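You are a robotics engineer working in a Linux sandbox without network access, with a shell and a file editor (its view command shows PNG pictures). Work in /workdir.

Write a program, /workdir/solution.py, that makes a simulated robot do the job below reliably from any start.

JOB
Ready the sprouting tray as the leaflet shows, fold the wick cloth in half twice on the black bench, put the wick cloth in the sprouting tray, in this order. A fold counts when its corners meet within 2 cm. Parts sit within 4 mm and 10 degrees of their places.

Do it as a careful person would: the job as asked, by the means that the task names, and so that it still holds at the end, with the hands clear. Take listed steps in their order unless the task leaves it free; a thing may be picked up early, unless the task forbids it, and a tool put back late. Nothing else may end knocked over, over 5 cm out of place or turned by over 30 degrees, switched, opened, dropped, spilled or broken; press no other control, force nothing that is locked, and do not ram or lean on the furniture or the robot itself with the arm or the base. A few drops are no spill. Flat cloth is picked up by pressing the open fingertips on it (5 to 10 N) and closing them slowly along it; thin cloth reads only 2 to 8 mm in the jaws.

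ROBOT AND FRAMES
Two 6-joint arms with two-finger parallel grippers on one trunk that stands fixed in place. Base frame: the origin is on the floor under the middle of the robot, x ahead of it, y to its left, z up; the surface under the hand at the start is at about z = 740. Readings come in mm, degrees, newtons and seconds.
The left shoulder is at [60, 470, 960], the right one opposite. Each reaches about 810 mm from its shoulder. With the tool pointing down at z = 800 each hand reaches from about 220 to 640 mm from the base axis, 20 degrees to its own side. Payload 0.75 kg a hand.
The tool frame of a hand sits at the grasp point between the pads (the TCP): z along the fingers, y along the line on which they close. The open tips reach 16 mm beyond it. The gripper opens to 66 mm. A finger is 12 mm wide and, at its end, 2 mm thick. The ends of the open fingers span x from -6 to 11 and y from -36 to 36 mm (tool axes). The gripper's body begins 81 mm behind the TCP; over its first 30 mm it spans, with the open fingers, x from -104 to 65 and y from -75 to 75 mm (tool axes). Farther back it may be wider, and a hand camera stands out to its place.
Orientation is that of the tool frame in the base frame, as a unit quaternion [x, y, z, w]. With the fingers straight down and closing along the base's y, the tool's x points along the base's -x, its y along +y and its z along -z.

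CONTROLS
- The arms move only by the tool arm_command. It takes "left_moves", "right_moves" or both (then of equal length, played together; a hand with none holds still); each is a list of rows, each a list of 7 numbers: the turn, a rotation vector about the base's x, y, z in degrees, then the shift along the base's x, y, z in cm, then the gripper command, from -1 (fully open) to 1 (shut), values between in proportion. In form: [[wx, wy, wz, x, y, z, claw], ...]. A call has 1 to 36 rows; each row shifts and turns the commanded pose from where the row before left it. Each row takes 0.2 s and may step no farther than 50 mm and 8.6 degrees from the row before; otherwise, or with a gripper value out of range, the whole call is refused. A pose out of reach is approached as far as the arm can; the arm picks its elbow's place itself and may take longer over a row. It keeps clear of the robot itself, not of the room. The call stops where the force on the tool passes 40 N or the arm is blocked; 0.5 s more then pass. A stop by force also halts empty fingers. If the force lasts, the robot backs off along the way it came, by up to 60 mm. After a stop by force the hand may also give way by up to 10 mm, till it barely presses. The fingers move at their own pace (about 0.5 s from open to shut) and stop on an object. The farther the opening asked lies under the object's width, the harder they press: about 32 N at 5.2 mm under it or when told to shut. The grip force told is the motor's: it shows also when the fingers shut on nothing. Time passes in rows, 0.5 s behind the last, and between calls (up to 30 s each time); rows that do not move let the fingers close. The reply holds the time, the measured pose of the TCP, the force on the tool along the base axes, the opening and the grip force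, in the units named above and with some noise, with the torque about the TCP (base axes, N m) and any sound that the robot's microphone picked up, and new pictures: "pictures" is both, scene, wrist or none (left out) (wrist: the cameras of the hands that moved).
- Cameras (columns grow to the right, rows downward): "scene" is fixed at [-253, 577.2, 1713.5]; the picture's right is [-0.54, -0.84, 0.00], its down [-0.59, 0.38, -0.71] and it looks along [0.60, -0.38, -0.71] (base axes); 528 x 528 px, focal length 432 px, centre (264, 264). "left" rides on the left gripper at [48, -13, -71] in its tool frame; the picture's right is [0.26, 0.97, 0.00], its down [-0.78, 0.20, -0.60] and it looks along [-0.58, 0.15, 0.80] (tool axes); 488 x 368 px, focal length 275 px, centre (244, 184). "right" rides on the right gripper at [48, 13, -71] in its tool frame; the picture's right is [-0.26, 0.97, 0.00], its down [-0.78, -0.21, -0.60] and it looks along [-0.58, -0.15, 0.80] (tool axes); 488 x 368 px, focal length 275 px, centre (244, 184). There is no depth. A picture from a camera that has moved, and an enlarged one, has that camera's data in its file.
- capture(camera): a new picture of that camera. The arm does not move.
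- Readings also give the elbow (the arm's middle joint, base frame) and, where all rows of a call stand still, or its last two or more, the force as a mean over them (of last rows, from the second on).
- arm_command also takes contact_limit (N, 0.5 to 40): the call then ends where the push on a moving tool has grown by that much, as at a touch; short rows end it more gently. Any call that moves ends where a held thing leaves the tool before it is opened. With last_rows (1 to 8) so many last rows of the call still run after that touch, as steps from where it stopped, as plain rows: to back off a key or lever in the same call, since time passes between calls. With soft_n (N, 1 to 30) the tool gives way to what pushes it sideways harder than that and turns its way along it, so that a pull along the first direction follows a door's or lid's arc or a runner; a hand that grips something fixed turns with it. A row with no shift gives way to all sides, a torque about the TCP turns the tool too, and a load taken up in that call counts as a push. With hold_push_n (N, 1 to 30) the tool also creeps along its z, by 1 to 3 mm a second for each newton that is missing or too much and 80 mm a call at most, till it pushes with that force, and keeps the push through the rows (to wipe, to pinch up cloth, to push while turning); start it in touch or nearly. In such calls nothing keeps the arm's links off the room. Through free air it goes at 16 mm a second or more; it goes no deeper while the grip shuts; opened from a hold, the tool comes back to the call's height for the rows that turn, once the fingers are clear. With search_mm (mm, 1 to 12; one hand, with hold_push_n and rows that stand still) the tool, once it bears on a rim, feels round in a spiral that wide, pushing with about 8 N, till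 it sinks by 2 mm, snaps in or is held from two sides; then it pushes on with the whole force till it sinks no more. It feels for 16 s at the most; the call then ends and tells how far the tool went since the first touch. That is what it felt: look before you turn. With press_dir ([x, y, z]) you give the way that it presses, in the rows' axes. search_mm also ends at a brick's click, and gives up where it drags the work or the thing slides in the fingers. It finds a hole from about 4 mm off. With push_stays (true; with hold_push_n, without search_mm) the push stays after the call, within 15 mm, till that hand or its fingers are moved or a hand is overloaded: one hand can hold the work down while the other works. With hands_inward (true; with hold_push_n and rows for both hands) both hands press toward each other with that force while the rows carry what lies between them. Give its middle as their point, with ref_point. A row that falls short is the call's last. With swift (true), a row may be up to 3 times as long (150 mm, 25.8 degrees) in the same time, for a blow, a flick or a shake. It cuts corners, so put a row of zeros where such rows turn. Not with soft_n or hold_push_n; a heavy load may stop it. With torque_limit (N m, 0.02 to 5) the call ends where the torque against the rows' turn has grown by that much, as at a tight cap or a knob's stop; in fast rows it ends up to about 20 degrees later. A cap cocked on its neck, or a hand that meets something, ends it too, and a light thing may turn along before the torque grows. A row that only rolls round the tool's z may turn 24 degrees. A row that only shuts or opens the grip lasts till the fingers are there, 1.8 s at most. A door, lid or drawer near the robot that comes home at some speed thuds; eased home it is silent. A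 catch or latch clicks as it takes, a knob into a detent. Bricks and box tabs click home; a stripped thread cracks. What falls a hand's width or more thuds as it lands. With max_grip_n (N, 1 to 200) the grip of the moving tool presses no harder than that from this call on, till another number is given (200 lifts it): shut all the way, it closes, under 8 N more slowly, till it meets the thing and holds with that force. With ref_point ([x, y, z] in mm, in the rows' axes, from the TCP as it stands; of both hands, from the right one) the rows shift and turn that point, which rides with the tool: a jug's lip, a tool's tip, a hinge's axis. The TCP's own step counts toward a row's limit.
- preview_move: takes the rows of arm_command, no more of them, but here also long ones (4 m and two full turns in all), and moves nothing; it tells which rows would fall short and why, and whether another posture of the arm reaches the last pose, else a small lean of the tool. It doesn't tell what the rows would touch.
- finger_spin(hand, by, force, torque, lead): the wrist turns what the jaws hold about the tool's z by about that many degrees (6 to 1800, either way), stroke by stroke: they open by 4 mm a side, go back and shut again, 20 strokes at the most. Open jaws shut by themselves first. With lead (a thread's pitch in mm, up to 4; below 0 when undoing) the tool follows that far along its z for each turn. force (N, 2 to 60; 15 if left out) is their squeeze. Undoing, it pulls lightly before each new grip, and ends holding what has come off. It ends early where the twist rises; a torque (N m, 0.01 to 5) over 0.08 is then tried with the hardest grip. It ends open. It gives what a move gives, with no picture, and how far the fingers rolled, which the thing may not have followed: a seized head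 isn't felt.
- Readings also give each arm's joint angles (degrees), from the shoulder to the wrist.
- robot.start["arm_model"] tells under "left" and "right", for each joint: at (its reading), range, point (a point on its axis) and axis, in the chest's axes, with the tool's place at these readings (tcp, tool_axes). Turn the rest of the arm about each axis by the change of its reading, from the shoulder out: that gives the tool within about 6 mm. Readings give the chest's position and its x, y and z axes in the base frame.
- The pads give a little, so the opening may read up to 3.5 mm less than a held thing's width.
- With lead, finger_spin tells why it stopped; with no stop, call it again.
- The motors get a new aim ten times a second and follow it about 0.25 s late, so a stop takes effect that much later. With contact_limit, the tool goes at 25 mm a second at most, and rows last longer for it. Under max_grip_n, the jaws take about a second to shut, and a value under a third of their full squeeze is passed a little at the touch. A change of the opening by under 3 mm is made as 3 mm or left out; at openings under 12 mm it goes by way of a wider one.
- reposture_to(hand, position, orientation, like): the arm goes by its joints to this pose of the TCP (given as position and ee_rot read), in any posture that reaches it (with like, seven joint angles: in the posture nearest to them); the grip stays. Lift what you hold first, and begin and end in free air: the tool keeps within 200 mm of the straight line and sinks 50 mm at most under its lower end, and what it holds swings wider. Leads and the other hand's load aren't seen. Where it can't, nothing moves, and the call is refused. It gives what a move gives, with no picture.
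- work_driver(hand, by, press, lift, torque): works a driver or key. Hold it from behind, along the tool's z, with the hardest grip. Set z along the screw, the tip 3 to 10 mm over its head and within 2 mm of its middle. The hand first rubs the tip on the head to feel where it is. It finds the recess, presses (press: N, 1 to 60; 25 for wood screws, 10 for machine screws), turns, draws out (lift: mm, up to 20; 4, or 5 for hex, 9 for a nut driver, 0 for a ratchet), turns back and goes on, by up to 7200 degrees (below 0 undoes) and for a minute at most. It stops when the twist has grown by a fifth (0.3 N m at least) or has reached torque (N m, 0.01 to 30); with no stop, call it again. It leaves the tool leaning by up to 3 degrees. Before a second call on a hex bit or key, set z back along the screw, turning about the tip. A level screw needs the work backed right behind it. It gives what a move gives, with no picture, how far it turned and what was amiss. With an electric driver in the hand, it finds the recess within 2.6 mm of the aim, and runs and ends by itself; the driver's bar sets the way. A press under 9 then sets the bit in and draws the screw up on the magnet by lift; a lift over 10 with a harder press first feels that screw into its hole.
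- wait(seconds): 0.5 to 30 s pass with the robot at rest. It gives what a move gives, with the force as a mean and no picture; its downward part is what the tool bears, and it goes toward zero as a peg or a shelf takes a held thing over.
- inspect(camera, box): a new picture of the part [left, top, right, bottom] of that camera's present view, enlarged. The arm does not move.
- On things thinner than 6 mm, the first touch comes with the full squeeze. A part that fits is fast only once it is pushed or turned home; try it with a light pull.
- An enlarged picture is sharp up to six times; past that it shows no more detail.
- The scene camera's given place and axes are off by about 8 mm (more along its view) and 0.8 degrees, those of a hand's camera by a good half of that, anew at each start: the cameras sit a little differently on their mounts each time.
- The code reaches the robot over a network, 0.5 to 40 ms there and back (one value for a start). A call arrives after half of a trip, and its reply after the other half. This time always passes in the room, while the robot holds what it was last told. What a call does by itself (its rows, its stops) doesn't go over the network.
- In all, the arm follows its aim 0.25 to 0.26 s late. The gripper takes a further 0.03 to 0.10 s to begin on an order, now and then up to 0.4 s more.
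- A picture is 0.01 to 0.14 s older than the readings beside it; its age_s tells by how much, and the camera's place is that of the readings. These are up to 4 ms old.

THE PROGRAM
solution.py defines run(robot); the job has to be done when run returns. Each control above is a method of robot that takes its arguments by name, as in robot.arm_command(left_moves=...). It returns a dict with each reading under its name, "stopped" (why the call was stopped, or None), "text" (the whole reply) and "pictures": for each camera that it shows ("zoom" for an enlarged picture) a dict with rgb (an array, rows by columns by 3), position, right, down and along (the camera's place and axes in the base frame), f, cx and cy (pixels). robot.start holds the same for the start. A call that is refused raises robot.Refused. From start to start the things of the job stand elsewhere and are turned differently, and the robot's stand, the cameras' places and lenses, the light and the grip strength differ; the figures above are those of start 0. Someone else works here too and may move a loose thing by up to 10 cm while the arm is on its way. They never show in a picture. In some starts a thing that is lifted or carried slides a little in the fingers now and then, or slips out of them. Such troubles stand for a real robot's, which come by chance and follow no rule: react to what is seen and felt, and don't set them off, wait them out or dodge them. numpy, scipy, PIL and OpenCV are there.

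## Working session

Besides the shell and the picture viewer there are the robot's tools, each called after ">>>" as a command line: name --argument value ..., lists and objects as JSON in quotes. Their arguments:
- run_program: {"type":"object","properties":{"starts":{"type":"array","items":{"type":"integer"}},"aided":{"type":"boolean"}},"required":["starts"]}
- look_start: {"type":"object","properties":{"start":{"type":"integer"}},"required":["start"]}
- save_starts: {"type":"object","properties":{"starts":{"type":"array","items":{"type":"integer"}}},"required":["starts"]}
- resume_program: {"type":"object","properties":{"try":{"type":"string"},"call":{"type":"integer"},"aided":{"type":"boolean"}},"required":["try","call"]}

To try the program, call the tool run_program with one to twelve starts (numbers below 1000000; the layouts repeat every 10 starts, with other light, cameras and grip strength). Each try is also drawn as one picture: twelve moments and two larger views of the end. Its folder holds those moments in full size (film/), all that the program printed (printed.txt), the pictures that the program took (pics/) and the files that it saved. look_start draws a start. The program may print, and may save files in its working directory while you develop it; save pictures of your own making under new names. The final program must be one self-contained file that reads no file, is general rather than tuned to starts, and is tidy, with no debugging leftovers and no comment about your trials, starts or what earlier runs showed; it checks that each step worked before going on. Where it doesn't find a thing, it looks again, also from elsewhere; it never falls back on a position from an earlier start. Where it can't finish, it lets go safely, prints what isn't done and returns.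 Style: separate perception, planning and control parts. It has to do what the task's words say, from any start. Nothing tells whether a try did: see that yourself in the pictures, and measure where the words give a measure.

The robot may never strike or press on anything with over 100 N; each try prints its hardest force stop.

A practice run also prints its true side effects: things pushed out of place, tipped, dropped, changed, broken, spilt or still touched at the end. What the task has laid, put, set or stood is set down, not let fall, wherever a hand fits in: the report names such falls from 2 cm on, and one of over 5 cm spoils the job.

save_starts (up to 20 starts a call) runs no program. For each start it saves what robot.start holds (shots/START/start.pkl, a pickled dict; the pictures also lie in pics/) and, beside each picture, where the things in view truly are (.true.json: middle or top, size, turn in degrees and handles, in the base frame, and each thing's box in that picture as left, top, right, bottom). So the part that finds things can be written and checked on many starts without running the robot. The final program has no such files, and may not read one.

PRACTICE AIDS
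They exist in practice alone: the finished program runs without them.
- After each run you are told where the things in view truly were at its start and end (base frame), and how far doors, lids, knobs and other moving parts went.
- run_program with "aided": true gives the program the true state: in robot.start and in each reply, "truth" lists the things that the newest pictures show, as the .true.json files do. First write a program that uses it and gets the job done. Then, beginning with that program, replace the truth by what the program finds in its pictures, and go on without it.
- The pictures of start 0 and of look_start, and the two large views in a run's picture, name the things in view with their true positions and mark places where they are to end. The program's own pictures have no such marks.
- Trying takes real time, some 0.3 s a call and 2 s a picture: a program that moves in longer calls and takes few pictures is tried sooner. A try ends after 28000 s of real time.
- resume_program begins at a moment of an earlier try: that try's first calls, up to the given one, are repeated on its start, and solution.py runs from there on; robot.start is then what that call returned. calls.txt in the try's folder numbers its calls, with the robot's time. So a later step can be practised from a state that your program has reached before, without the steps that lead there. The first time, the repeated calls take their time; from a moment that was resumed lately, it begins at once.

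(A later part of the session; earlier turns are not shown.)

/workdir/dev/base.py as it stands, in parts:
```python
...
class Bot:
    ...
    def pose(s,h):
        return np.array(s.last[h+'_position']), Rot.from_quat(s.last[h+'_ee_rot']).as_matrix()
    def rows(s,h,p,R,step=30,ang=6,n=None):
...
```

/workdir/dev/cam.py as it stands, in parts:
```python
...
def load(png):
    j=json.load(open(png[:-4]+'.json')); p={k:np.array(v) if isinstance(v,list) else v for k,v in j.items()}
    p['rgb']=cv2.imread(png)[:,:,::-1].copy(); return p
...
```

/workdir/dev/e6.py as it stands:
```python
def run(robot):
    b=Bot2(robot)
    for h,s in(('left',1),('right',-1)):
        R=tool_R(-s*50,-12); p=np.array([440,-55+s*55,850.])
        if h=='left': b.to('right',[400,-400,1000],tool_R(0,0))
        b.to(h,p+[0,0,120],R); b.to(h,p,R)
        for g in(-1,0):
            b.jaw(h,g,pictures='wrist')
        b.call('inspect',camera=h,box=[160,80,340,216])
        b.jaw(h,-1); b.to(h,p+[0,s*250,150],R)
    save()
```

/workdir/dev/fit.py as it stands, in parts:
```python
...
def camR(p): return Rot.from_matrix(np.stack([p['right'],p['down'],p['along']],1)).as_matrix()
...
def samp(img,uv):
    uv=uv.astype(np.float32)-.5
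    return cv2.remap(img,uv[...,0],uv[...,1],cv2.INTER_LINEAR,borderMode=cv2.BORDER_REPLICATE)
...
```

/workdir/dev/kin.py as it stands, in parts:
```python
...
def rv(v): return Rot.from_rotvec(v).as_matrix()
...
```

View /workdir/view/a.png

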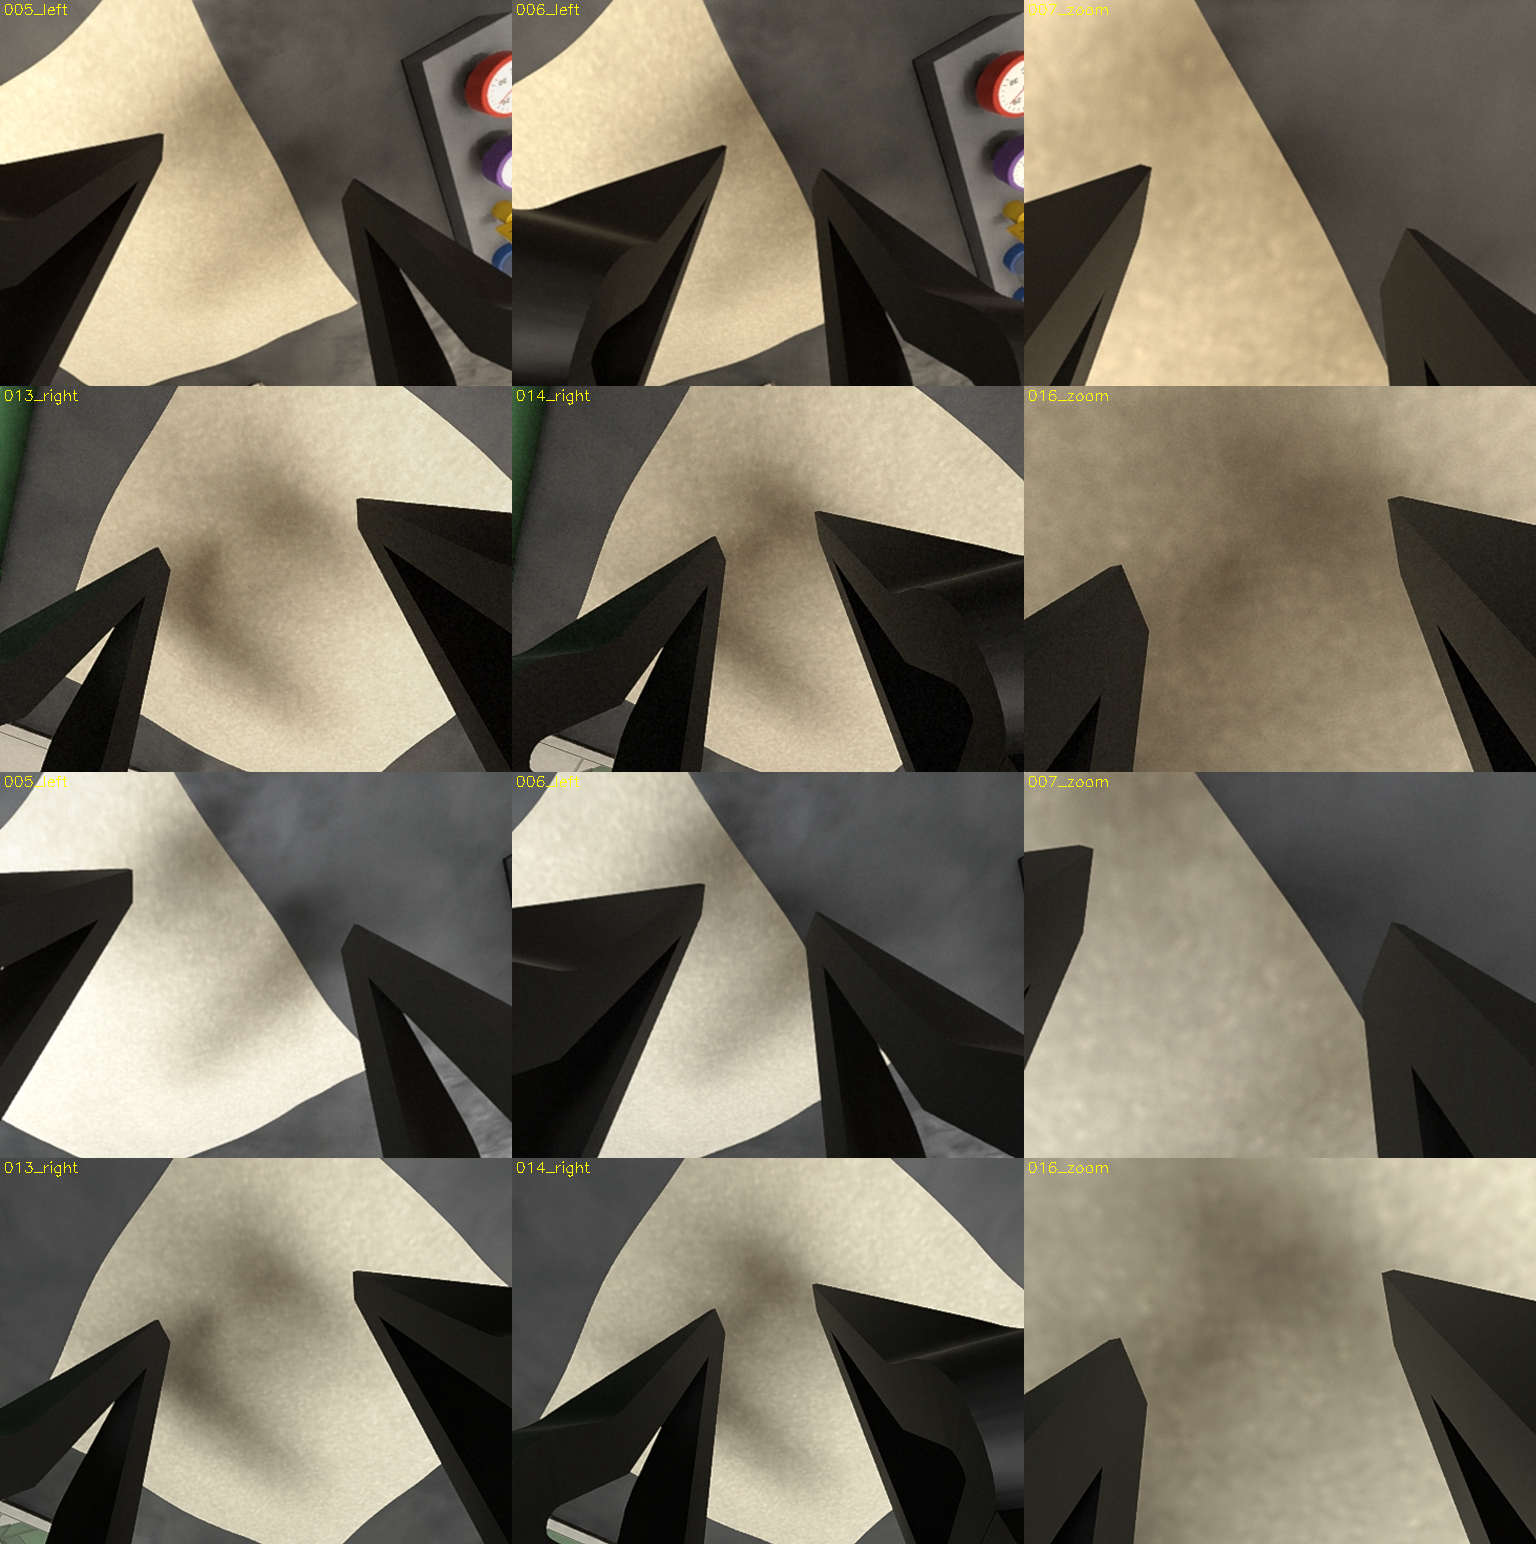

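```bash
cd /workdir; cat > dev/a6.py <<'EOF'
import pickle,sys; from fit import *; from scipy.optimize import least_squares
np.set_printoptions(precision=2, suppress=True, linewidth=200)
V=[]
def add(key,h,p,o):
    Rm=Rot.from_quat(o[h+'_ee_rot']).as_matrix(); pm=np.array(o[h+'_position'])
    V.append(dict(key=key,h=h,p=p,w=o[h+'_width'],mR=Rm.T@camR(p),mp=Rm.T@(p['position']-pm),img=np.log(cv2.GaussianBlur(p['rgb'].astype(np.float32).mean(2),(0,0),.7)+8)))
for s in range(20):
    st=pickle.load(open(f'../shots/{s}/start.pkl','rb'))
    for h in('left','right'): add((s,h),h,st['pictures'][h],st)
for s in (0,21):
    last={}
    for n,k,o in pickle.load(open(f'../runs/009_start{s}/log.pkl','rb'))[1:]:
        last.update(o)
        for c,p in o['pictures'].items():
            h=k.get('camera',c); add((s,h),h,p,last)
M={h:(Rot.from_matrix([v['mR'] for v in V if v['h']==h]).mean().as_matrix(),np.mean([v['mp'] for v in V if v['h']==h],0)) for h in('left','right')}
print({h:(m[0].round(5).tolist(),m[1]) for h,m in M.items()})
def ray(h,u):
    return M[h][0]@np.array([(u[0]-244)/274.8,(u[1]-184)/274.8,1])
for nm,a,b in(('A',(150.5,153.3),(340,107.6)),('B',(161.9,175.2),(341,135.2))):
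    ra,rb=ray('right',a),ray('right',b); t=np.linalg.lstsq(np.stack([-ra,rb],1),[0,66,0],rcond=None)[0]; print(nm,M['right'][1]+ra*t[0],M['right'][1]+rb*t[1])
def pts(m,w):
    xa,xb,za,e,x1,y1,x3,y3,th=m
    P=[];D=[];O=[]
    for s in(1,-1):
        A=np.array([xa,w/2+e,za]);B=np.array([xb,w/2+e,za]); A2=A+[0,th,0]
        for a,b,t,out in((A2,A2+[x1,y1,-40],np.linspace(.05,.7,12),[1,0,0]),(A,B,np.linspace(.15,.85,6),[0,-1,1]),(B,B+[x3,y3,-40],np.linspace(.05,1,14),[0,-1,0])):
            P.append((a+t[:,None]*(b-a))*[1,s,1]); D.append(np.tile((b-a)*[1,s,1],(len(t),1))); O.append(np.tile(np.array(out)*[1,s,1],(len(t),1)))
    return np.vstack(P),np.vstack(D),np.vstack(O)
def pr(v,X,c):
    R=M[v['h']][0]@rv(np.radians(c[3:])); return pj(v['p'],(X-M[v['h']][1]-c[:3])@R)
m=np.array([6,-6,16,0,5,14,-9,0,1.5]); m0=m.copy()
keys=sorted({v['key'] for v in V}); C={k:np.zeros(6) for k in keys}
def normals(v,c):
    P,D,O=pts(m,v['w']); uv=pr(v,P,c); tv=pr(v,P+D*.01,c)-uv; n=np.stack([-tv[:,1],tv[:,0]],1); n/=np.linalg.norm(n,axis=1)[:,None]
    for i in (0,32):
        cen=(uv[i+8]+uv[i+28])/2
        n[i:i+32]*=np.sign(((uv[i:i+32]-cen)*n[i:i+32]).sum(1))[:,None]
    return uv,n
def coarse(v):
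    best=None
    for dx in np.arange(-12,12.1,1):
      for dy in np.arange(-12,12.1,1):
        for dz in np.arange(-10,10.1,2.5):
            c=np.r_[M[v['h']][0]@[dx,dy,dz],0,0,0]; uv=pr(v,v['P'],c); n=v['n']
            a=samp(v['img'],np.stack([uv+4*n,uv-4*n])); s=np.clip(a[0]-a[1],-.5,.6).sum()
            if best is None or s>best[0]: best=(s,c)
    return best[1]
for v in V[:40]+[V[40+6],V[40+9]]:
    v['P']=pts(m,v['w'])[0]; v['n']=normals(v,np.zeros(6))[1]; C[v['key']]=coarse(v)
for it,rng in enumerate((10,8,6,4,3,2,2)):
    for v in V:
        uv,n=normals(v,C[v['key']]); r=rng*v['p']['f']/275
        s=np.arange(-r-2,r+2.01,.5); prof=np.exp(samp(v['img'],uv[:,None]+s[None,:,None]*n[:,None])); g=gaussian_filter1d(prof,1.5,axis=1,order=1)
        k=g[:,4:-4].argmax(1)+4;i=np.arange(len(k)); a,b,c=g[i,k-1],g[i,k],g[i,k+1]
        v['e']=uv+(s[k]+.5*np.clip(.5*(a-c)/np.minimum(a-2*b+c,-1e-9),-1,1))[:,None]*n; v['n']=n; v['ok']=(b>2)&(uv[:,0]>3)&(uv[:,0]<485)&(uv[:,1]<365)
    def res(v,m,c): return (((pr(v,pts(m,v['w'])[0],c)-v['e'])*v['n']).sum(1)*275/v['p']['f'])[v['ok']]
    def f(x):
        mm=x[:9]; CC=dict(zip(keys,x[9:].reshape(-1,6)))
        return np.concatenate([res(v,mm,CC[v['key']]) for v in V]+[(c/[4,4,4,.4,.4,.4])*.3 for c in CC.values()]+[(mm-m0)*.01])
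    sp=np.zeros((sum(v['ok'].sum() for v in V)+6*len(keys)+9,9+6*len(keys))); sp[:,:9]=1; r0=0
    for v in V: j=keys.index(v['key']); sp[r0:r0+v['ok'].sum(),9+6*j:15+6*j]=1; r0+=v['ok'].sum()
    for j in range(len(keys)): sp[r0+6*j:r0+6*j+6,9+6*j:15+6*j]=1
    r=least_squares(f,np.r_[m,np.concatenate([C[k] for k in keys])],jac_sparsity=sp,loss='soft_l1',f_scale=max(.3,rng/6),max_nfev=25,x_scale='jac')
    m=r.x[:9]; C=dict(zip(keys,r.x[9:].reshape(-1,6))); print(m,np.median(abs(r.fun[:r0])))
A=np.array(list(C.values())); print(A.mean(0),A.std(0),abs(A).max(0)); print({k:C[k] for k in keys if k[0] in(0,21)})
print([round(float(np.percentile(abs(res(v,m,C[v['key']])),80)),1) for v in V])
print(res(V[44],m,C[V[44]['key']]))
EOF
cd dev; time python3 a6.py
```

```text
{'left': ([[0.25614, -0.77577, -0.57668], [0.96664, 0.20557, 0.15281], [0.0, -0.59659, 0.80255]], array([ 48.21, -12.86, -71.43])), 'right': ([[-0.25626, -0.77528, -0.5773], [0.96661, -0.20557, -0.15301], [-5e-05, -0.59723, 0.80207]], array([ 48.04,  12.75, -70.97]))}
A [  8.63 -32.07  13.88] [ 8.51 33.93 13.82]
B [ -1.19 -32.27  13.98] [-1.45 33.73 13.82]
[  6.72  -3.17  15.35  -0.02   7.86  17.47 -13.8    3.55   1.87] 0.1291770069929858
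[  7.21  -2.53  15.41  -0.03   8.18  17.22 -14.56   4.1    2.45] 0.0927205063366402
[  7.54  -2.16  15.41  -0.03   8.23  17.09 -14.62   4.11   2.48] 0.08333176141706472
[  7.62  -2.09  15.42  -0.02   8.21  17.14 -14.58   4.09   2.42] 0.08045734191917585
[  7.71  -2.01  15.41  -0.02   8.2   17.16 -14.58   4.09   2.4 ] 0.07841141984438954
[  7.75  -1.97  15.41  -0.01   8.21  17.14 -14.6    4.09   2.39] 0.07673945310330024
[  7.78  -1.94  15.4   -0.01   8.2   17.15 -14.6    4.09   2.38] 0.07537254121613682
[-0.15  0.81 -0.05 -0.05 -0.04  0.03] [3.57 2.79 4.94 0.23 0.3  0.27] [ 7.78  7.74 11.77  0.49  0.65  0.8 ]
{(0, 'left'): array([ 5.87, -1.33,  1.32,  0.26, -0.28, -0.03]), (0, 'right'): array([-0.82,  0.41,  1.02,  0.16, -0.65, -0.32]), (21, 'left'): array([-6.06,  5.15,  8.15, -0.33,  0.21,  0.31]), (21, 'right'): array([ 0.65, -0.28, -0.35, -0.05,  0.16,  0.1 ])}
[0.4, 0.1, 0.1, 0.1, 0.2, 0.1, 0.1, 0.1, 0.2, 0.1, 0.1, 0.2, 0.1, 0.2, 0.2, 0.1, 0.1, 0.2, 0.1, 0.1, 0.1, 0.4, 0.1, 0.1, 0.1, 0.1, 0.1, 0.1, 0.3, 0.1, 0.1, 0.1, 0.1, 0.1, 0.2, 0.2, 0.2, 0.1, 0.2, 0.1, 0.1, 0.3, 0.1, 0.1, 0.2, 0.1, 0.1, 0.1, 0.2, 0.1, 0.1, 0.2]
[ 0.02  0.05  0.15  0.1   0.03  0.   -0.08 -0.05  0.04 -0.04  0.03 -0.19  0.25  0.12  0.17  0.11 -0.06  0.11 -0.04  0.05  0.05  0.05  0.13  0.16  0.07  0.17  0.15  0.11  0.17  0.05  0.04  0.22  0.03
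  0.09  0.2   0.21  0.2   0.11  0.08  0.17  0.11  0.22  0.14  0.11  0.12  0.03  0.13 -0.01  0.09  0.07  0.01 -0.08 -0.14  0.06 -0.    0.05 -0.01 -0.02 -0.03 -0.02  0.21  0.25  0.21  0.1 ]
real	1m59.362s
user	1m58.631s
sys	0m0.600s
```

```bash
mkdir -p /workdir/src; cd /workdir/src; cat > 00_geometry.py <<'EOF'
"""Ready the sprouting tray, fold the wick cloth twice and lay it in the tray.

Lengths are in mm, angles in degrees, poses are 4x4 matrices in the base frame.
The file has five parts: geometry, the robot's model, perception, control, and
the planning and steps of the job.
"""
from dataclasses import dataclass, field

import cv2
import numpy as np
from scipy.ndimage import gaussian_filter1d
from scipy.optimize import least_squares
from scipy.spatial.transform import Rotation


class Trouble(Exception):
    """A step could not be done."""


# ============================================================================
# Geometry
# ============================================================================

BENCH_Z = 740.0
UP = np.array([0.0, 0.0, 1.0])


def unit(v):
    v = np.asarray(v, float)
    return v / np.maximum(np.linalg.norm(v, axis=-1, keepdims=True), 1e-12)


def wrap(angle):
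    return (angle + 180.0) % 360.0 - 180.0


def heading(azimuth):
    return np.array([np.cos(np.radians(azimuth)), np.sin(np.radians(azimuth)), 0.0])


def azimuth_of(v):
    return float(np.degrees(np.arctan2(v[1], v[0])))


def angle_between(a, b):
    return float(np.degrees(np.arccos(np.clip(unit(a) @ unit(b), -1.0, 1.0))))


def rotation(vector):
    """Rotation matrix of a rotation vector given in degrees."""
    return cv2.Rodrigues(np.radians(np.asarray(vector, float)))[0]


def rotation_vector(matrix):
    return Rotation.from_matrix(matrix).as_rotvec(degrees=True)


def frame(axes=None, origin=(0.0, 0.0, 0.0)):
    pose = np.eye(4)
    if axes is not None:
        pose[:3, :3] = axes
    pose[:3, 3] = origin
    return pose


def level_frame(origin, yaw):
    return frame(rotation([0, 0, yaw]), origin)


def inverse(pose):
    return frame(pose[:3, :3].T, -pose[:3, :3].T @ pose[:3, 3])


def carry(pose, points):
    """Points given in a frame, expressed in that frame's parent."""
    return np.asarray(points, float) @ pose[:3, :3].T + pose[:3, 3]


def shifted(pose, shift):
    return frame(pose[:3, :3], pose[:3, 3] + shift)


def nudged(pose, step):
    """The pose shifted by step[:3] and turned about its origin by step[3:]."""
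    return frame(rotation(step[3:]) @ pose[:3, :3], pose[:3, 3] + step[:3])


def difference(pose, base):
    """The step that nudges base into pose."""
    return np.r_[pose[:3, 3] - base[:3, 3], rotation_vector(pose[:3, :3] @ base[:3, :3].T)]


def yaw_of(pose):
    return azimuth_of(pose[:3, 0])


def tool_pose(point, azimuth, tilt):
    """Fingers down, leaning by tilt toward the azimuth, and closing across it."""
    axes = rotation([0, 0, azimuth]) @ rotation([0, -tilt, 0]) @ np.diag([-1.0, 1.0, -1.0])
    return frame(axes, point)


EOF
cat > 10_model.py <<'EOF'
# ============================================================================
# The robot's model: kinematics and the errors of its readings
# ============================================================================

FULL_OPENING = 66.0
FINGERTIP = np.array([3.0, 0.0, 15.5])      # middle of the fingers' end, tool frame


class ArmModel:
    """Tells where a hand and its camera truly are, given what the motors read."""

    JOINTS = [0, 1, 3, 4, 5, 6]
    OFFSET_SPREAD = np.array([0.7, 2.0, 2.0, 2.5, 3.0, 2.5])
    BEND_SPREAD = np.array([1.0, 1.0])
    MOUNT_TURN_SPREAD = 0.3

    def __init__(self, start, side):
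        data = start["arm_model"][side]
        chest = np.array(start["chest position"], float)
        self.home = np.array(data["at"], float)[self.JOINTS]
        self.limits = np.array(data["range"], float)[self.JOINTS]
        self.points = np.array(data["point"], float)[self.JOINTS] + chest
        self.axes = unit(np.array(data["axis"], float)[self.JOINTS])
        axes = Rotation.from_matrix(np.array(data["tool_axes"]).T).as_matrix()
        self.tool = frame(axes, data["tcp"] + chest)
        self.shoulder = self.points[1]
        self.hand_length = np.linalg.norm(self.tool[:3, 3] - self.points[4])
        self.arm_length = (np.linalg.norm(self.points[2] - self.points[1])
                           + np.linalg.norm(self.points[4] - self.points[2]))
        self.errors = np.zeros(8)
        self.mount = np.eye(4)

    def forward(self, joints, with_jacobian=False):
        pose, axes, points = np.eye(4), [], []
        for axis, point, angle in zip(self.axes, self.points, joints - self.home):
            axes.append(pose[:3, :3] @ axis)
            points.append(carry(pose, point))
            turn = rotation(axis * angle)
            pose = pose @ frame(turn, point - turn @ point)
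        pose = pose @ self.tool
        if not with_jacobian:
            return pose
        linear = np.radians(np.cross(axes, pose[:3, 3] - points))
        return pose, np.vstack([linear.T, np.transpose(axes)])

    def solve(self, pose, joints):
        """The joint angles for a pose, in the posture nearest to the given one."""
        weights = np.array([1.0, 1.0, 1.0, 3.0, 3.0, 3.0])
        joints = np.array(joints, float)
        for _ in range(60):
            now, jacobian = self.forward(joints, True)
            miss = difference(pose, now) * weights
            if np.abs(miss).max() < 0.01:
                break
            jacobian = jacobian * weights[:, None]
            step = np.linalg.solve(jacobian.T @ jacobian + 0.01 * np.eye(6), jacobian.T @ miss)
            joints += step * min(1.0, 12.0 / np.abs(step).max())
        return joints

    def joint_errors(self, joints, errors):
        """Fixed offsets, and the bend of shoulder and elbow under their weight."""
        upper = np.sin(np.radians(joints[1] + 11.0))
        fore = np.sin(np.radians(joints[1] + joints[2]))
        bend = np.zeros(6)
        bend[1] = errors[6] * (0.6 * upper + 0.4 * fore)
        bend[2] = errors[7] * fore
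        return errors[:6] + bend

    def true_pose(self, joints, errors=None):
        errors = self.errors if errors is None else errors
        return self.forward(joints + self.joint_errors(joints, errors))

    def reading_for(self, pose, joints):
        """The joint readings at which the tool truly has this pose."""
        true = self.solve(pose, joints + self.joint_errors(joints, self.errors))
        for _ in range(2):
            joints = true - self.joint_errors(joints, self.errors)
        return joints

    def spare_reach(self, pose):
        """How much farther the arm could stretch with the tool in this pose."""
        wrist = pose[:3, 3] - self.hand_length * pose[:3, 2]
        return self.arm_length - np.linalg.norm(wrist - self.shoulder)

    def calibrate(self, sightings):
        """Fit the errors to sightings of one thing that stands still on the bench.

        Returns the thing's pose and the worst remaining misfit, in standard deviations.
        """
        play = np.diag(np.array([0.8, 0.8, 0.8, 0.2, 0.2, 0.2]) ** 2)
        whiten = [np.linalg.cholesky(np.linalg.inv(s.covariance + play)).T for s in sightings]
        seen = [inverse(s.picture.camera) @ s.pose for s in sightings]
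        last = sightings[-1].pose
        spread = np.r_[self.OFFSET_SPREAD, self.BEND_SPREAD, [self.MOUNT_TURN_SPREAD] * 3]
        height = last[2, 3] - sightings[-1].lift

        def turned_mount(x):
            return frame(rotation(x[8:11]), FINGERTIP) @ frame(None, -FINGERTIP) @ self.mount

        def thing(x):
            return level_frame([last[0, 3] + x[11], last[1, 3] + x[12], height], yaw_of(last) + x[13])

        def misfit(x):
            mount, place = turned_mount(x), thing(x)
            parts = [w @ difference(self.true_pose(s.picture.joints, x[:8]) @ mount @ relative, place)
                     for s, relative, w in zip(sightings, seen, whiten)]
            return np.concatenate(parts + [x[:11] / spread])

        best = least_squares(misfit, np.r_[self.errors, np.zeros(6)], loss="soft_l1", f_scale=2.0)
        self.errors, self.mount = best.x[:8], turned_mount(best.x)
        return thing(best.x), float(np.abs(best.fun).max())


EOF
cat > 20_vision.py <<'EOF'
# ============================================================================
# Perception: pictures, and fitting solids to their edges
# ============================================================================

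def colour_features(rgb):
    """Two measures of tint that do not depend on the light's strength, and brightness."""
    r, g, b = np.moveaxis(np.log(np.asarray(rgb, np.float32) + 12.0), -1, 0)
    return np.stack([r - g, b - (r + g) / 2, (r + g + b) / 6], -1)


class Picture:
    """A picture, with the pose that its camera is believed to have."""

    def __init__(self, data, camera=None):
        self.rgb = np.ascontiguousarray(data["rgb"], dtype=np.uint8)
        self.colours = self.rgb.astype(np.float32)
        self.focal = float(data["f"])
        self.centre = np.array([data["cx"], data["cy"]], float)
        self.size = np.array(self.rgb.shape[1::-1])
        self.camera = stated_camera(data) if camera is None else camera
        self.tool = None
        self.joints = None
        self.hidden = np.zeros(self.rgb.shape[:2], np.uint8)

    @property
    def eye(self):
        return self.camera[:3, 3]

    def project(self, points):
        local = (np.asarray(points, float) - self.eye) @ self.camera[:3, :3]
        return local[..., :2] / np.maximum(local[..., 2:], 1.0) * self.focal + self.centre

    def rays(self, pixels):
        flat = (np.asarray(pixels, float) - self.centre) / self.focal
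        return unit(np.concatenate([flat, np.ones_like(flat[..., :1])], -1) @ self.camera[:3, :3].T)

    def on_level(self, pixels, z):
        """Where the pixels' rays meet a level plane; very far off if they do not."""
        rays = self.rays(pixels)
        return self.eye + rays * ((z - self.eye[2]) / np.minimum(rays[..., 2], -1e-3))[..., None]

    def lookup(self, image, pixels):
        column, row = np.moveaxis(np.clip(pixels, 0, self.size - 1).astype(int), -1, 0)
        return image[row, column]

    def shows(self, pixels, margin=2.0):
        inside = np.all((pixels > margin) & (pixels < self.size - margin), -1)
        return inside & (self.lookup(self.hidden, pixels) == 0)

    def sample(self, pixels):
        """Colours at a two-dimensional array of pixels."""
        grid = (pixels - 0.5).astype(np.float32)
        return cv2.remap(self.colours, grid[..., 0], grid[..., 1], cv2.INTER_LINEAR,
                         borderMode=cv2.BORDER_REPLICATE)

    def hide_fingers(self, opening):
        for sign in (1, -1):
            corners = []
            for height, margin in ((-1.0, 1.2), (25.0, 1.8), (45.0, 4.0), (68.0, 9.0)):
                for x in (7.8 + 0.205 * height + margin, -1.9 - 0.365 * height - margin):
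                    for y in (-0.8, 2.4 + 0.43 * height + margin):
                        corners.append([x, sign * (opening / 2 + y), FINGERTIP[2] - height])
            pixels = np.clip(self.project(carry(self.tool, corners)), -20000, 20000)
            cv2.fillConvexPoly(self.hidden, cv2.convexHull(pixels.astype(np.int32)), 1)


def stated_camera(data):
    axes = np.stack([data["right"], data["down"], data["along"]], 1)
    return frame(Rotation.from_matrix(axes).as_matrix(), data["position"])


def stated_tool(reply, side):
    return frame(Rotation.from_quat(reply[side + "_ee_rot"]).as_matrix(), reply[side + "_position"])


COLOURS = {
    "red": (205, 55, 40), "purple": (120, 65, 150), "yellow": (230, 180, 40),
    "blue": (45, 90, 175), "green": (75, 130, 75), "white": (240, 240, 240),
    "dark": (25, 25, 25), "grey": (120, 120, 120),
}


@dataclass
class Solid:
    """A box between two corners, or the upright cylinder inside that box.

    A solid of no colour only hides what is behind it; one that is not traced
    hides and colours, but its own edges are not looked for.
    """
    low: np.ndarray
    high: np.ndarray
    colour: str
    round: bool = False
    traced: bool = True
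    pose: np.ndarray = field(default_factory=lambda: np.eye(4))

    def placed(self, pose, traced=True):
        return Solid(self.low, self.high, self.colour, self.round, self.traced and traced, pose @ self.pose)

    def hit(self, eye, rays):
        """Distance along each ray to the solid (inf for a miss), and the face that it meets."""
        start = carry(inverse(self.pose), eye)
        rays = rays @ self.pose[:3, :3] + 1e-12
        a, b = (self.low - start) / rays, (self.high - start) / rays
        near, far = np.minimum(a, b), np.maximum(a, b)
        if self.round:
            offset = (start - (self.low + self.high) / 2)[:2]
            square = (rays[:, :2] ** 2).sum(1)
            middle = -(rays[:, :2] @ offset) / square
            spread = middle ** 2 - (offset @ offset - ((self.high[0] - self.low[0]) / 2) ** 2) / square
            half = np.where(spread > 0, np.sqrt(np.abs(spread)), -1.0)
            near[:, :2], far[:, :2] = (middle - half)[:, None], (middle + half)[:, None]
        enter = near.max(1)
        return np.where((enter < far.min(1)) & (enter > 0), enter, np.inf), near.argmax(1)

    def edges(self, eye):
        """Points on the edges and on the outline, each with the edge's direction."""
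        middle, size = (self.low + self.high) / 2, self.high - self.low
        points, directions = [], []

        def add_line(start, direction, length):
            count = int(np.clip(length / 2.5, 2, 30))
            along = (np.arange(count) + 0.5) / count * length
            points.append(start + along[:, None] * direction)
            directions.append(np.tile(direction, (count, 1)))

        if self.round:
            radius = size[0] / 2
            angles = np.linspace(0, 2 * np.pi, int(16 + 1.5 * radius), endpoint=False)
            spokes = np.stack([np.cos(angles), np.sin(angles), 0 * angles], 1)
            for z in ([self.high[2]] if size[2] < 1 else [self.low[2], self.high[2]]):
                points.append([middle[0], middle[1], z] + radius * spokes)
                directions.append(np.cross(UP, spokes))
            offset = carry(inverse(self.pose), eye) - middle
            if size[2] >= 1 and np.hypot(*offset[:2]) > radius:
                grazing = np.degrees(np.arccos(radius / np.hypot(*offset[:2])))
                for sign in (1, -1):
                    foot = middle - UP * size[2] / 2 + radius * heading(azimuth_of(offset) + sign * grazing)
                    add_line(foot, UP, size[2])
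        else:
            for axis in np.flatnonzero(size > 5):
                for corner in ((0, 0), (0, 1), (1, 0), (1, 1)):
                    add_line(self.low + np.insert(corner, axis, 0) * size, np.eye(3)[axis], size[axis])
        return carry(self.pose, np.vstack(points)), np.vstack(directions) @ self.pose[:3, :3].T


def box(x, y, z, colour, traced=True):
    low, high = np.array([x, y, z], float).T
    return Solid(low, high, colour, False, traced)


def cylinder(radius, z, colour, at=(0.0, 0.0), traced=True):
    low = np.array([at[0] - radius, at[1] - radius, z[0]], float)
    high = np.array([at[0] + radius, at[1] + radius, z[1]], float)
    return Solid(low, high, colour, True, traced)


def first_hits(solids, eye, rays):
    """For each ray the index of the nearest solid (-1 for none), its face and its distance."""
    hits = [solid.hit(eye, rays) for solid in solids]
    distances, faces = np.array([h[0] for h in hits]), np.array([h[1] for h in hits])
    nearest, each = distances.argmin(0), np.arange(len(rays))
    distance = distances[nearest, each]
    return np.where(np.isfinite(distance), nearest, -1), faces[nearest, each], distance


def image_normals(picture, points, directions):
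    pixels = picture.project(points)
    along = unit(picture.project(points + 0.05 * directions) - pixels)
    return pixels, np.stack([-along[:, 1], along[:, 0]], 1)


def visible_edges(picture, solids):
    """Edge points that the picture should show, with their direction and change of colour."""
    traced = [(i, *s.edges(picture.eye)) for i, s in enumerate(solids) if s.traced and s.colour]
    owner = np.concatenate([np.full(len(points), i) for i, points, _ in traced])
    points, directions = np.vstack([t[1] for t in traced]), np.vstack([t[2] for t in traced])
    pixels, normals = image_normals(picture, points, directions)
    distance = np.linalg.norm(points - picture.eye, axis=1)
    step = normals * (0.5 * picture.focal / distance)[:, None]
    (a, face_a, far_a), (b, face_b, far_b) = (
        first_hits(solids, picture.eye, picture.rays(pixels + sign * step)) for sign in (-1, 1))
    names = np.array([s.colour or "" for s in solids] + ["grey"])
    crease = (a == b) & (face_a != face_b) & (names[a] == "grey")
    keep = picture.shows(pixels) & ((a == owner) | (b == owner)) & (names[a] != "") & (names[b] != "")
    keep &= crease | (names[a] != names[b]) | ((a < 0) != (b < 0))
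    keep &= np.abs(np.minimum(far_a, far_b) - distance) < 4.0
    features = colour_features([COLOURS.get(name, COLOURS["grey"]) for name in names])
    features[-1, 2] = np.nan
    change = np.nan_to_num(features[b] - features[a])
    change[np.linalg.norm(change, axis=1) < 0.2] = 0.0
    return points[keep], directions[keep], unit(change[keep])


def find_edges(picture, pixels, normals, changes, reach):
    """Look along each normal for an edge of the expected kind: its offset, and whether there is one."""
    offsets = np.arange(-reach - 2.0, reach + 2.01, 0.5)
    profiles = picture.sample(pixels[:, None] + offsets[None, :, None] * normals[:, None])
    strength = np.linalg.norm(gaussian_filter1d(profiles, 1.8, axis=1, order=1), axis=-1)
    slopes = unit(gaussian_filter1d(colour_features(profiles), 2.2, axis=1, order=1))
    agreement = np.where(changes.any(1)[:, None], (slopes * changes[:, None]).sum(-1), 1.0)
    peak = (strength >= np.roll(strength, 1, 1)) & (strength > np.roll(strength, -1, 1))
    score = np.sqrt(strength) * peak * (agreement > 0.3) * agreement * np.exp(-0.5 * (offsets / reach) ** 2)
    score[:, np.abs(offsets) > reach] = 0.0
    best, each = np.clip(score.argmax(1), 1, len(offsets) - 2), np.arange(len(pixels))
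    before, top, after = (strength[each, best + k] for k in (-1, 0, 1))
    fine = np.clip(0.5 * (before - after) / np.minimum(before - 2 * top + after, -1e-6), -1, 1)
    offset = offsets[best] + 0.5 * fine
    found = (score[each, best] > 0) & (top > 1.5) & picture.shows(pixels + offset[:, None] * normals)
    return offset, found


@dataclass
class Sighting:
    """A thing's pose as fitted in one picture."""
    picture: Picture
    pose: np.ndarray
    covariance: np.ndarray
    matched: int
    share: float
    lift: float = 0.0


def fit_pose(picture, edges_at, pose, spread, reaches, expected=None):
    """Move a pose till the edges that edges_at(pose) lists lie on those in the picture.

    spread tells how far it may lie from the expected pose, as six deviations
    or as their covariance; reaches are the searches' lengths in pixels.
    """
    expected = pose if expected is None else expected
    prior = np.linalg.inv(spread if np.ndim(spread) == 2 else np.diag(np.square(spread, dtype=float)))
    information, close = prior, np.zeros(1, bool)
    for reach in reaches:
        points, directions, changes = edges_at(pose)
        if len(points) < 6:
            return Sighting(picture, pose, np.linalg.inv(prior), 0, 0.0)
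        pixels, normals = image_normals(picture, points, directions)
        offset, found = find_edges(picture, pixels, normals, changes, reach)
        targets = pixels + offset[:, None] * normals
        local = carry(inverse(pose), points)

        def misses(trial):
            return ((picture.project(carry(trial, local)) - targets) * normals).sum(1)

        noise = max(0.8, reach / 3.0)
        for tolerance in (reach / 2.0, reach / 3.0, reach / 4.0):
            miss = misses(pose)
            jacobian = np.stack([(misses(nudged(pose, 0.01 * e)) - miss) / 0.01 for e in np.eye(6)], 1)
            weight = found / (1 + (miss / tolerance) ** 2) ** 2 / noise ** 2
            information = jacobian.T @ (weight[:, None] * jacobian) + prior
            pull = jacobian.T @ (weight * miss) + prior @ difference(pose, expected)
            pose = nudged(pose, -np.linalg.solve(information, pull))
        close = found & (np.abs(misses(pose)) < max(1.0, reach / 2.5))
    return Sighting(picture, pose, np.linalg.inv(information), int(close.sum()), float(close.mean()))


def fit_solids(picture, solids, pose, spread, reaches, others=(), expected=None):
    """Fit a thing made of solids; others are placed solids that may hide it."""
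    others = [solid.placed(np.eye(4), traced=False) for solid in others]

    def edges_at(trial):
        return visible_edges(picture, [solid.placed(trial) for solid in solids] + others)

    return fit_pose(picture, edges_at, pose, spread, reaches, expected)


def finger_edges(opening):
    """The fingertips' outline in the tool frame: points, and directions with the finger on one hand."""
    points, directions = [], []
    for sign in (1, -1):
        front, back = np.array([7.8, opening / 2, FINGERTIP[2]]), np.array([-1.9, opening / 2, FINGERTIP[2]])
        for start, line, first, last, count in (
                (front + [0, 2.4, 0], np.array([8.2, 17.15, -40.0]), 0.05, 0.7, 12),
                (front, back - front, 0.15, 0.85, 6),
                (back, np.array([-14.6, 4.1, -40.0]), 0.05, 1.0, 14)):
            points.append((start + np.linspace(first, last, count)[:, None] * line) * [1, sign, 1])
            way = -1.0 if count == 12 else 1.0
            directions.append(np.tile(unit(line) * [1, sign, 1] * way * sign, (count, 1)))
    return np.vstack(points), np.vstack(directions)


def find_camera_mount(data, tool, opening):
    """The hand camera's true pose in the tool frame, from the fingertips in its picture."""
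    picture = Picture(data, inverse(tool) @ stated_camera(data))
    points, directions = finger_edges(opening)
    _, normals = image_normals(picture, points, directions)
    shifts = np.mgrid[-14:14.1:1.0, -14:14.1:1.0, -15:15.1:2.5].reshape(3, -1).T @ picture.camera[:3, :3].T
    pixels = picture.project(points + shifts[:, None])
    light = cv2.GaussianBlur(colour_features(picture.rgb)[..., 2], (0, 0), 0.7)
    contrast = picture.lookup(light, pixels + 4 * normals) - picture.lookup(light, pixels - 4 * normals)
    guess = frame(None, shifts[np.clip(contrast, -0.25, 0.3).sum(1).argmax()])
    lighter = np.tile(UP, (len(points), 1))
    fit = fit_pose(picture, lambda pose: (carry(pose, points), directions @ pose[:3, :3].T, lighter),
                   guess, [15, 15, 15, 0.5, 0.5, 0.5], (8, 5, 3, 2, 2), np.eye(4))
    return inverse(fit.pose) @ picture.camera, fit.share


EOF
cat > ../dev/build.sh <<'EOF'
#!/bin/bash
# build.sh [extra files]: lib.py from src; solution.py = src + extras
cd /workdir; cat src/*.py > dev/lib.py; cat src/*.py "$@" > solution.py
EOF
chmod +x ../dev/build.sh; ../dev/build.sh; cd ../dev; cat > t1.py <<'EOF'
import pickle,time; from lib import *
np.set_printoptions(precision=2, suppress=True, linewidth=200)
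out=[]
for s in range(20):
    st=pickle.load(open(f'../shots/{s}/start.pkl','rb'))
    for h in('left','right'):
        t=time.time(); tool=stated_tool(st,h); m,sh=find_camera_mount(st['pictures'][h],tool,st[h+'_width'])
        d=difference(m,inverse(tool)@stated_camera(st['pictures'][h])); out.append(np.r_[d,sh])
        if s==0: print(s,h,d,sh,time.time()-t)
out=np.array(out); print(out.mean(0),out.std(0),out[:,6])
EOF
python3 t1.py
```

```text
0 left [ 5.03 -2.32  1.61  0.25  0.04 -0.12] 0.96875 0.2907755374908447
0 right [-0.69  0.34  1.11  0.62  0.22  0.  ] 0.984375 0.14955806732177734
[ 0.15  0.7  -0.12 -0.01 -0.01  0.03  0.97] [3.57 2.76 4.96 0.24 0.18 0.26 0.03] [0.97 0.98 0.94 1.   0.98 1.   0.94 1.   0.95 1.   1.   0.97 0.95 1.   0.95 0.98 1.   0.94 0.95 1.   0.95 0.95 0.92 0.98 0.97 1.   0.91 0.98 0.98 1.   0.98 0.98 1.   1.   0.94 1.   0.91 1.   1.
 1.  ]
```

```bash
cd /workdir/src; python3 - <<'EOF'
s=open('10_model.py').read()
s=s.replace("        height = last[2, 3] - sightings[-1].lift\n","").replace("last[1, 3] + x[12], height]","last[1, 3] + x[12], BENCH_Z]")
open('10_model.py','w').write(s)
s=open('20_vision.py').read()
s=s.replace("    lift: float = 0.0\n","")
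open('20_vision.py','w').write(s)
EOF
cat > 30_things.py <<'EOF'
# ============================================================================
# Perception: the things of the job
# ============================================================================

SOCKET_TOP = 26.0       # height of the tray's and the rack's top over the bench
SEAT = 6.0              # height of a seated part's foot over the bench


@dataclass
class Kind:
    """A kind of part. Its frame has the origin at its foot and z along it."""
    name: str
    colour: str
    solids: list
    width: float        # across the place where it is held
    grip_height: float  # where the fingers' ends lie on it
    mark_height: float  # of the middle of its coloured portion
    stem: float         # radius of the portion that enters the socket
    height: float


def dial(name, colour):
    solids = [cylinder(4.0, (0, 20), "grey"), cylinder(6.0, (20, 32), "grey"),
              cylinder(15.0, (32, 46), colour), cylinder(13.0, (46, 46.1), "white")]
    return Kind(name, colour, solids, 30.0, 33.0, 41.0, 4.0, 46.0)


FEEDER = Kind("drip feeder", "blue",
              [cylinder(10.0, (0, 20), "blue"), cylinder(14.0, (20, 27), "blue"), cylinder(16.0, (27, 86), None)],
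              32.0, 44.0, 25.0, 10.0, 86.0)
THERMOMETER = dial("dial thermometer", "red")
METER = dial("moisture meter", "purple")
STAKE = Kind("name stake", "yellow",
             [cylinder(4.0, (0, 20), "yellow"), cylinder(7.0, (20, 32), "yellow"),
              box((-2, 2), (-15, 15), (32, 56), "yellow")],
             30.0, 36.0, 40.0, 4.0, 56.0)


@dataclass
class Socket:
    kind: Kind
    at: tuple
    filled: bool

    @property
    def seat(self):
        return frame(None, [*self.at, SEAT])


class Holder:
    """The tray or the rack. Its frame lies on the bench under the middle socket."""

    def __init__(self, name, body, sockets, ringed):
        self.name, self.body, self.sockets, self.ringed = name, body, sockets, ringed
        self.pose = None

    def solids(self):
        solids = list(self.body)
        for socket in self.sockets:
            kind, top = socket.kind, SOCKET_TOP
            if self.ringed:
                solids.append(cylinder(kind.stem + 7.4, (top, top + 0.1), kind.colour, socket.at))
            if socket.filled:
                solids += [solid.placed(socket.seat) for solid in kind.solids[1:]]
            else:
                bore = cylinder(kind.stem + 2.0, (top, top + 0.2), "green" if self.ringed else None, socket.at)
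                solids.append(bore)
        return solids

    def placed_solids(self):
        return [solid.placed(self.pose) for solid in self.solids()]

    def marks(self):
        """The coloured spots by which it is known: their colours and places."""
        return [(s.kind.colour, np.array([*s.at, SEAT + s.kind.mark_height if s.filled else SOCKET_TOP]))
                for s in self.sockets if s.filled or self.ringed]


def empty_tray():
    body = [box((-21.5, 21.5), (-110, 110), (0, SOCKET_TOP), "green"),
            box((-241, -21.5), (-109.5, 109.5), (0, SOCKET_TOP - 0.7), "green")]
    kinds = (FEEDER, THERMOMETER, STAKE, METER, FEEDER)
    sockets = [Socket(kind, (0.0, 46.0 * (2 - i)), False) for i, kind in enumerate(kinds)]
    return Holder("sprouting tray", body, sockets, True)


def full_rack():
    body = [box((-120, 120), (-24, 24), (2, SOCKET_TOP), "grey")]
    kinds = (THERMOMETER, METER, STAKE, FEEDER, FEEDER)
    sockets = [Socket(kind, (48.0 * (i - 2), 0.0), True) for i, kind in enumerate(kinds)]
    return Holder("socket block", body, sockets, False)


HUES = {"red": (2, 16, 0.42), "yellow": (48, 13, 0.5), "green": (122, 38, 0.18),
        "blue": (222, 22, 0.3), "purple": (283, 34, 0.22)}


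def colour_mask(picture, colour):
    smooth = cv2.GaussianBlur(picture.colours, (0, 0), 0.7)
    hue, saturation, value = np.moveaxis(cv2.cvtColor(smooth, cv2.COLOR_RGB2HSV), -1, 0)
    middle, width, least = HUES[colour]
    return (np.abs(wrap(hue - middle)) < width) & (saturation > least) & (value > 45) & (picture.hidden == 0)


def colour_spots(picture, colour, z, sizes=(8.0, 60.0)):
    """Where spots of a colour and of about a part's size would lie at this height."""
    mask = cv2.morphologyEx(colour_mask(picture, colour).astype(np.uint8), cv2.MORPH_CLOSE, np.ones((3, 3)))
    _, _, stats, _ = cv2.connectedComponentsWithStats(mask)
    stats = stats[1:][stats[1:, cv2.CC_STAT_AREA] >= 8]
    places = picture.on_level(stats[:, :2] + stats[:, 2:4] / 2, z)
    size = stats[:, 2:4].max(1) * np.linalg.norm(places - picture.eye, axis=1) / picture.focal
    return places[(size > sizes[0]) & (size < sizes[1]) & (np.linalg.norm(places[:, :2], axis=1) < 1200)]


def guess_poses(picture, holder):
    """Poses that put the holder's coloured marks on spots in the picture, the best first."""
    marks = holder.marks()
    local = np.array([place for _, place in marks])
    spots = [colour_spots(picture, colour, BENCH_Z + place[2]) for colour, place in marks]
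    guesses = []
    for i in range(len(marks)):
        for j in range(i):
            span = np.linalg.norm((local[i] - local[j])[:2])
            for a in spots[i]:
                for b in spots[j]:
                    stretch = np.linalg.norm((a - b)[:2]) / span
                    if not 0.7 < stretch < 1.35:
                        continue
                    axes = rotation([0, 0, azimuth_of(a - b) - azimuth_of(local[i] - local[j])])
                    middle = (local[i] + local[j]) / 2
                    places = (a + b) / 2 + (local - middle) @ axes.T * stretch
                    gaps = np.array([np.linalg.norm((s - p)[:, :2], axis=1).min(initial=99.0)
                                     for s, p in zip(spots, places)])
                    if (gaps < 14).sum() >= min(3, len(marks)):
                        origin = np.r_[(places.mean(0) - axes @ local.mean(0))[:2], BENCH_Z]
                        guesses.append((np.minimum(gaps, 20).sum() + 10 * abs(stretch - 1), frame(axes, origin)))
    distinct = []
    for _, pose in sorted(guesses, key=lambda guess: guess[0]):
        if all(np.abs(difference(pose, other)).max() > 6 for other in distinct):
            distinct.append(pose)
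    return distinct[:3]


def sight_holder(picture, holder, calibrated=True, others=()):
    """Find the tray or the rack in a picture: where it was last, else by its colours."""
    spread = [12, 12, 3, 0.6, 0.6, 5] if calibrated else [25, 25, 15, 4, 4, 6]
    solids = holder.solids()

    def refine(pose):
        scale = picture.focal / np.linalg.norm(carry(pose, [0, 0, SOCKET_TOP]) - picture.eye)
        reaches = [max(2.0, mm * scale) for mm in (7, 6, 4, 3, 2, 1.2, 0.8)]
        return fit_solids(picture, solids, pose, spread, reaches, others, level_frame(
            [*pose[:2, 3], BENCH_Z], yaw_of(pose)))

    best = refine(holder.pose) if holder.pose is not None else None
    if best is None or best.share < 0.75:
        for sighting in map(refine, guess_poses(picture, holder)):
            if best is None or sighting.matched > best.matched:
                best = sighting
    return best if best is not None and best.share > 0.5 and best.matched > 40 else None


EOF
../dev/build.sh; cd ../dev; cat > util.py <<'EOF'
import pickle,time,sys; from lib import *
np.set_printoptions(precision=2, suppress=True, linewidth=200)
def models(st):
    M={}
    for h in('left','right'):
        M[h]=ArmModel(st,h); M[h].mount,_=find_camera_mount(st['pictures'][h],stated_tool(st,h),st[h+'_width'])
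    return M
def mkpic(m,h,data,o):
    q=m.solve(stated_tool(o,h),np.array(o[h+'_joint angles'])[m.JOINTS]); tool=m.true_pose(q)
    p=Picture(data,tool@m.mount); p.tool=tool; p.joints=q; p.hide_fingers(o[h+'_width']); return p
def hand_pics(run):
    L=pickle.load(open(f'/workdir/runs/{run}/log.pkl','rb')); last={}; out=[]
    for n,k,o in L:
        last.update(o)
        for c,p in o.get('pictures',{}).items():
            h=k.get('camera',c)
            if h!='scene': out.append((h,p,dict(last)))
    return L[0][2],out
def draw(p,solids,sc=2,hide=True):
    im=cv2.resize(p.rgb,None,fx=sc,fy=sc,interpolation=cv2.INTER_CUBIC)
    if hide:
        cs,_=cv2.findContours(p.hidden,cv2.RETR_LIST,cv2.CHAIN_APPROX_SIMPLE); cv2.drawContours(im,[(c*sc).astype(np.int32) for c in cs],-1,(255,0,255),1)
    if solids:
        P,D,C=visible_edges(p,solids); uv,n=image_normals(p,P,D); off,f=find_edges(p,uv,n,C,2.)
        for u,o,ff in zip(uv,off,f): cv2.circle(im,tuple(int(x*16) for x in u*sc-.5),20,(0,255,255) if ff and abs(o)<1 else (255,0,0),-1,cv2.LINE_AA,4)
    return im
def show(ims,cols,name='a'):
    ims=list(ims)
    H=max(i.shape[0] for i in ims); W=max(i.shape[1] for i in ims)
    ims=[cv2.copyMakeBorder(i,0,H-i.shape[0],0,W-i.shape[1],0) for i in ims]
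    while len(ims)%cols: ims.append(ims[0]*0)
    cv2.imwrite(f'/workdir/view/{name}.png',np.vstack([np.hstack(ims[i:i+cols]) for i in range(0,len(ims),cols)])[:,:,::-1])
EOF
cat > t2.py <<'EOF'
from util import *
st,P=hand_pics('004_start0'); M=models(st); ims=[]
for h,H in(('right',empty_tray()),('left',full_rack())):
    S=[]
    for hh,d,o in P:
        if hh!=h or d['f']>300: continue
        p=mkpic(M[h],h,d,o); t=time.time(); s=sight_holder(p,H,False)
        if s: S.append(s); print(h,s.pose[:3,3],rotation_vector(s.pose[:3,:3]),s.matched,round(s.share,2),np.sqrt(np.diag(s.covariance)),round(time.time()-t,2))
        else: print(h,None)
        if s and (h=='left' and len(S) in(1,3,6,7) or h=='right' and len(S) in(2,3)): ims.append(draw(p,[x.placed(s.pose) for x in H.solids()],1.6))
    S0=[(s,inverse(s.picture.camera)@s.pose) for s in S]
    t=time.time(); pose,w=M[h].calibrate(S); print(M[h].errors,pose[:3,3],yaw_of(pose),w,time.time()-t)
    print(np.std([difference(M[h].true_pose(s.picture.joints)@M[h].mount@r,pose) for s,r in S0],0))
show(ims,2)
EOF
python3 t2.py | awk 'NR>16'
```

```text
right [ 618.81 -360.7   745.84] [-1.18 -3.77  8.25] 269 0.91 [0.15 0.09 0.27 0.3  0.28 0.18] 0.32
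right [ 620.85 -355.69  750.22] [-0.98 -4.46  8.68] 371 0.93 [0.18 0.06 0.14 0.13 0.34 0.1 ] 0.38
right [ 621.14 -359.23  745.75] [-0.84 -5.17  7.76] 299 0.83 [0.17 0.1  0.29 0.27 0.26 0.15] 0.35
right [ 614.98 -354.07  752.11] [-0.92 -4.43  9.22] 364 0.92 [0.14 0.05 0.1  0.1  0.21 0.11] 0.26
right None
right [ 619.4  -363.7   745.83] [-1.78 -3.02  8.37] 360 0.91 [0.22 0.06 0.15 0.15 0.44 0.08] 0.35
right [ 613.96 -352.6   755.33] [-1.01 -4.26  8.71] 301 0.85 [0.21 0.08 0.18 0.18 0.17 0.2 ] 0.39
right [ 623.52 -354.45  756.39] [-0.14 -5.08  8.9 ] 335 0.73 [0.19 0.11 0.22 0.15 0.15 0.08] 0.43
right [ 624.31 -354.29  755.01] [ 0.03 -4.76  8.9 ] 175 0.73 [0.44 0.26 0.48 0.37 0.21 0.15] 0.15
right None
[-0.18  0.19  0.04  1.56  3.33  0.93 -0.1   0.03] [ 595.82 -358.21  740.  ] 6.88114942236353 6.401081642928064 1.9800915718078613
[1.72 0.62 1.09 0.34 0.55 0.57]
left None
left [557.09 218.72 736.42] [1.97 0.16 0.47] 214 0.78 [0.15 0.28 0.29 0.3  0.15 0.12] 0.46
left [551.74 218.4  736.19] [0.15 0.5  0.03] 193 0.7 [0.1  0.36 0.22 0.47 0.13 0.2 ] 0.18
left [555.24 214.4  737.54] [1.34 0.21 1.01] 225 0.75 [0.12 0.28 0.2  0.29 0.12 0.13] 0.47
left [555.54 227.98 737.81] [3.52 0.75 1.64] 271 0.84 [0.15 0.23 0.32 0.35 0.17 0.1 ] 0.32
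left [561.47 221.44 736.21] [ 1.68 -0.78  1.7 ] 146 0.82 [0.46 0.36 0.7  0.45 0.26 0.16] 0.39
left [553.72 220.31 737.19] [1.64 0.78 0.15] 168 0.57 [0.16 0.27 0.21 0.25 0.14 0.17] 0.3
left None
left [564.96 220.26 744.53] [ 1.78 -1.46  1.61] 193 0.84 [0.26 0.17 0.31 0.23 0.18 0.08] 0.44
left [559.79 221.62 737.77] [ 1.97 -0.82  0.89] 174 0.85 [0.26 0.24 0.37 0.28 0.22 0.12] 0.18
left [555.34 227.66 736.3 ] [3.35 0.4  1.11] 235 0.8 [0.08 0.19 0.21 0.27 0.13 0.1 ] 0.48
left [560.   225.92 741.1 ] [2.06 0.08 1.07] 240 0.74 [0.6  0.26 0.7  0.39 0.25 0.1 ] 0.31
left [559.68 226.66 742.43] [ 2.06 -0.25  1.29] 186 0.72 [0.63 0.32 0.95 0.43 0.37 0.13] 0.3
left None
[ 0.1  -1.04  1.65  1.82 -1.27 -0.43  0.88 -0.88] [556.34 212.08 740.  ] 1.3151830478364264 6.962722299453747 0.6616072654724121
[2.64 2.45 1.83 0.66 0.63 0.36]
```

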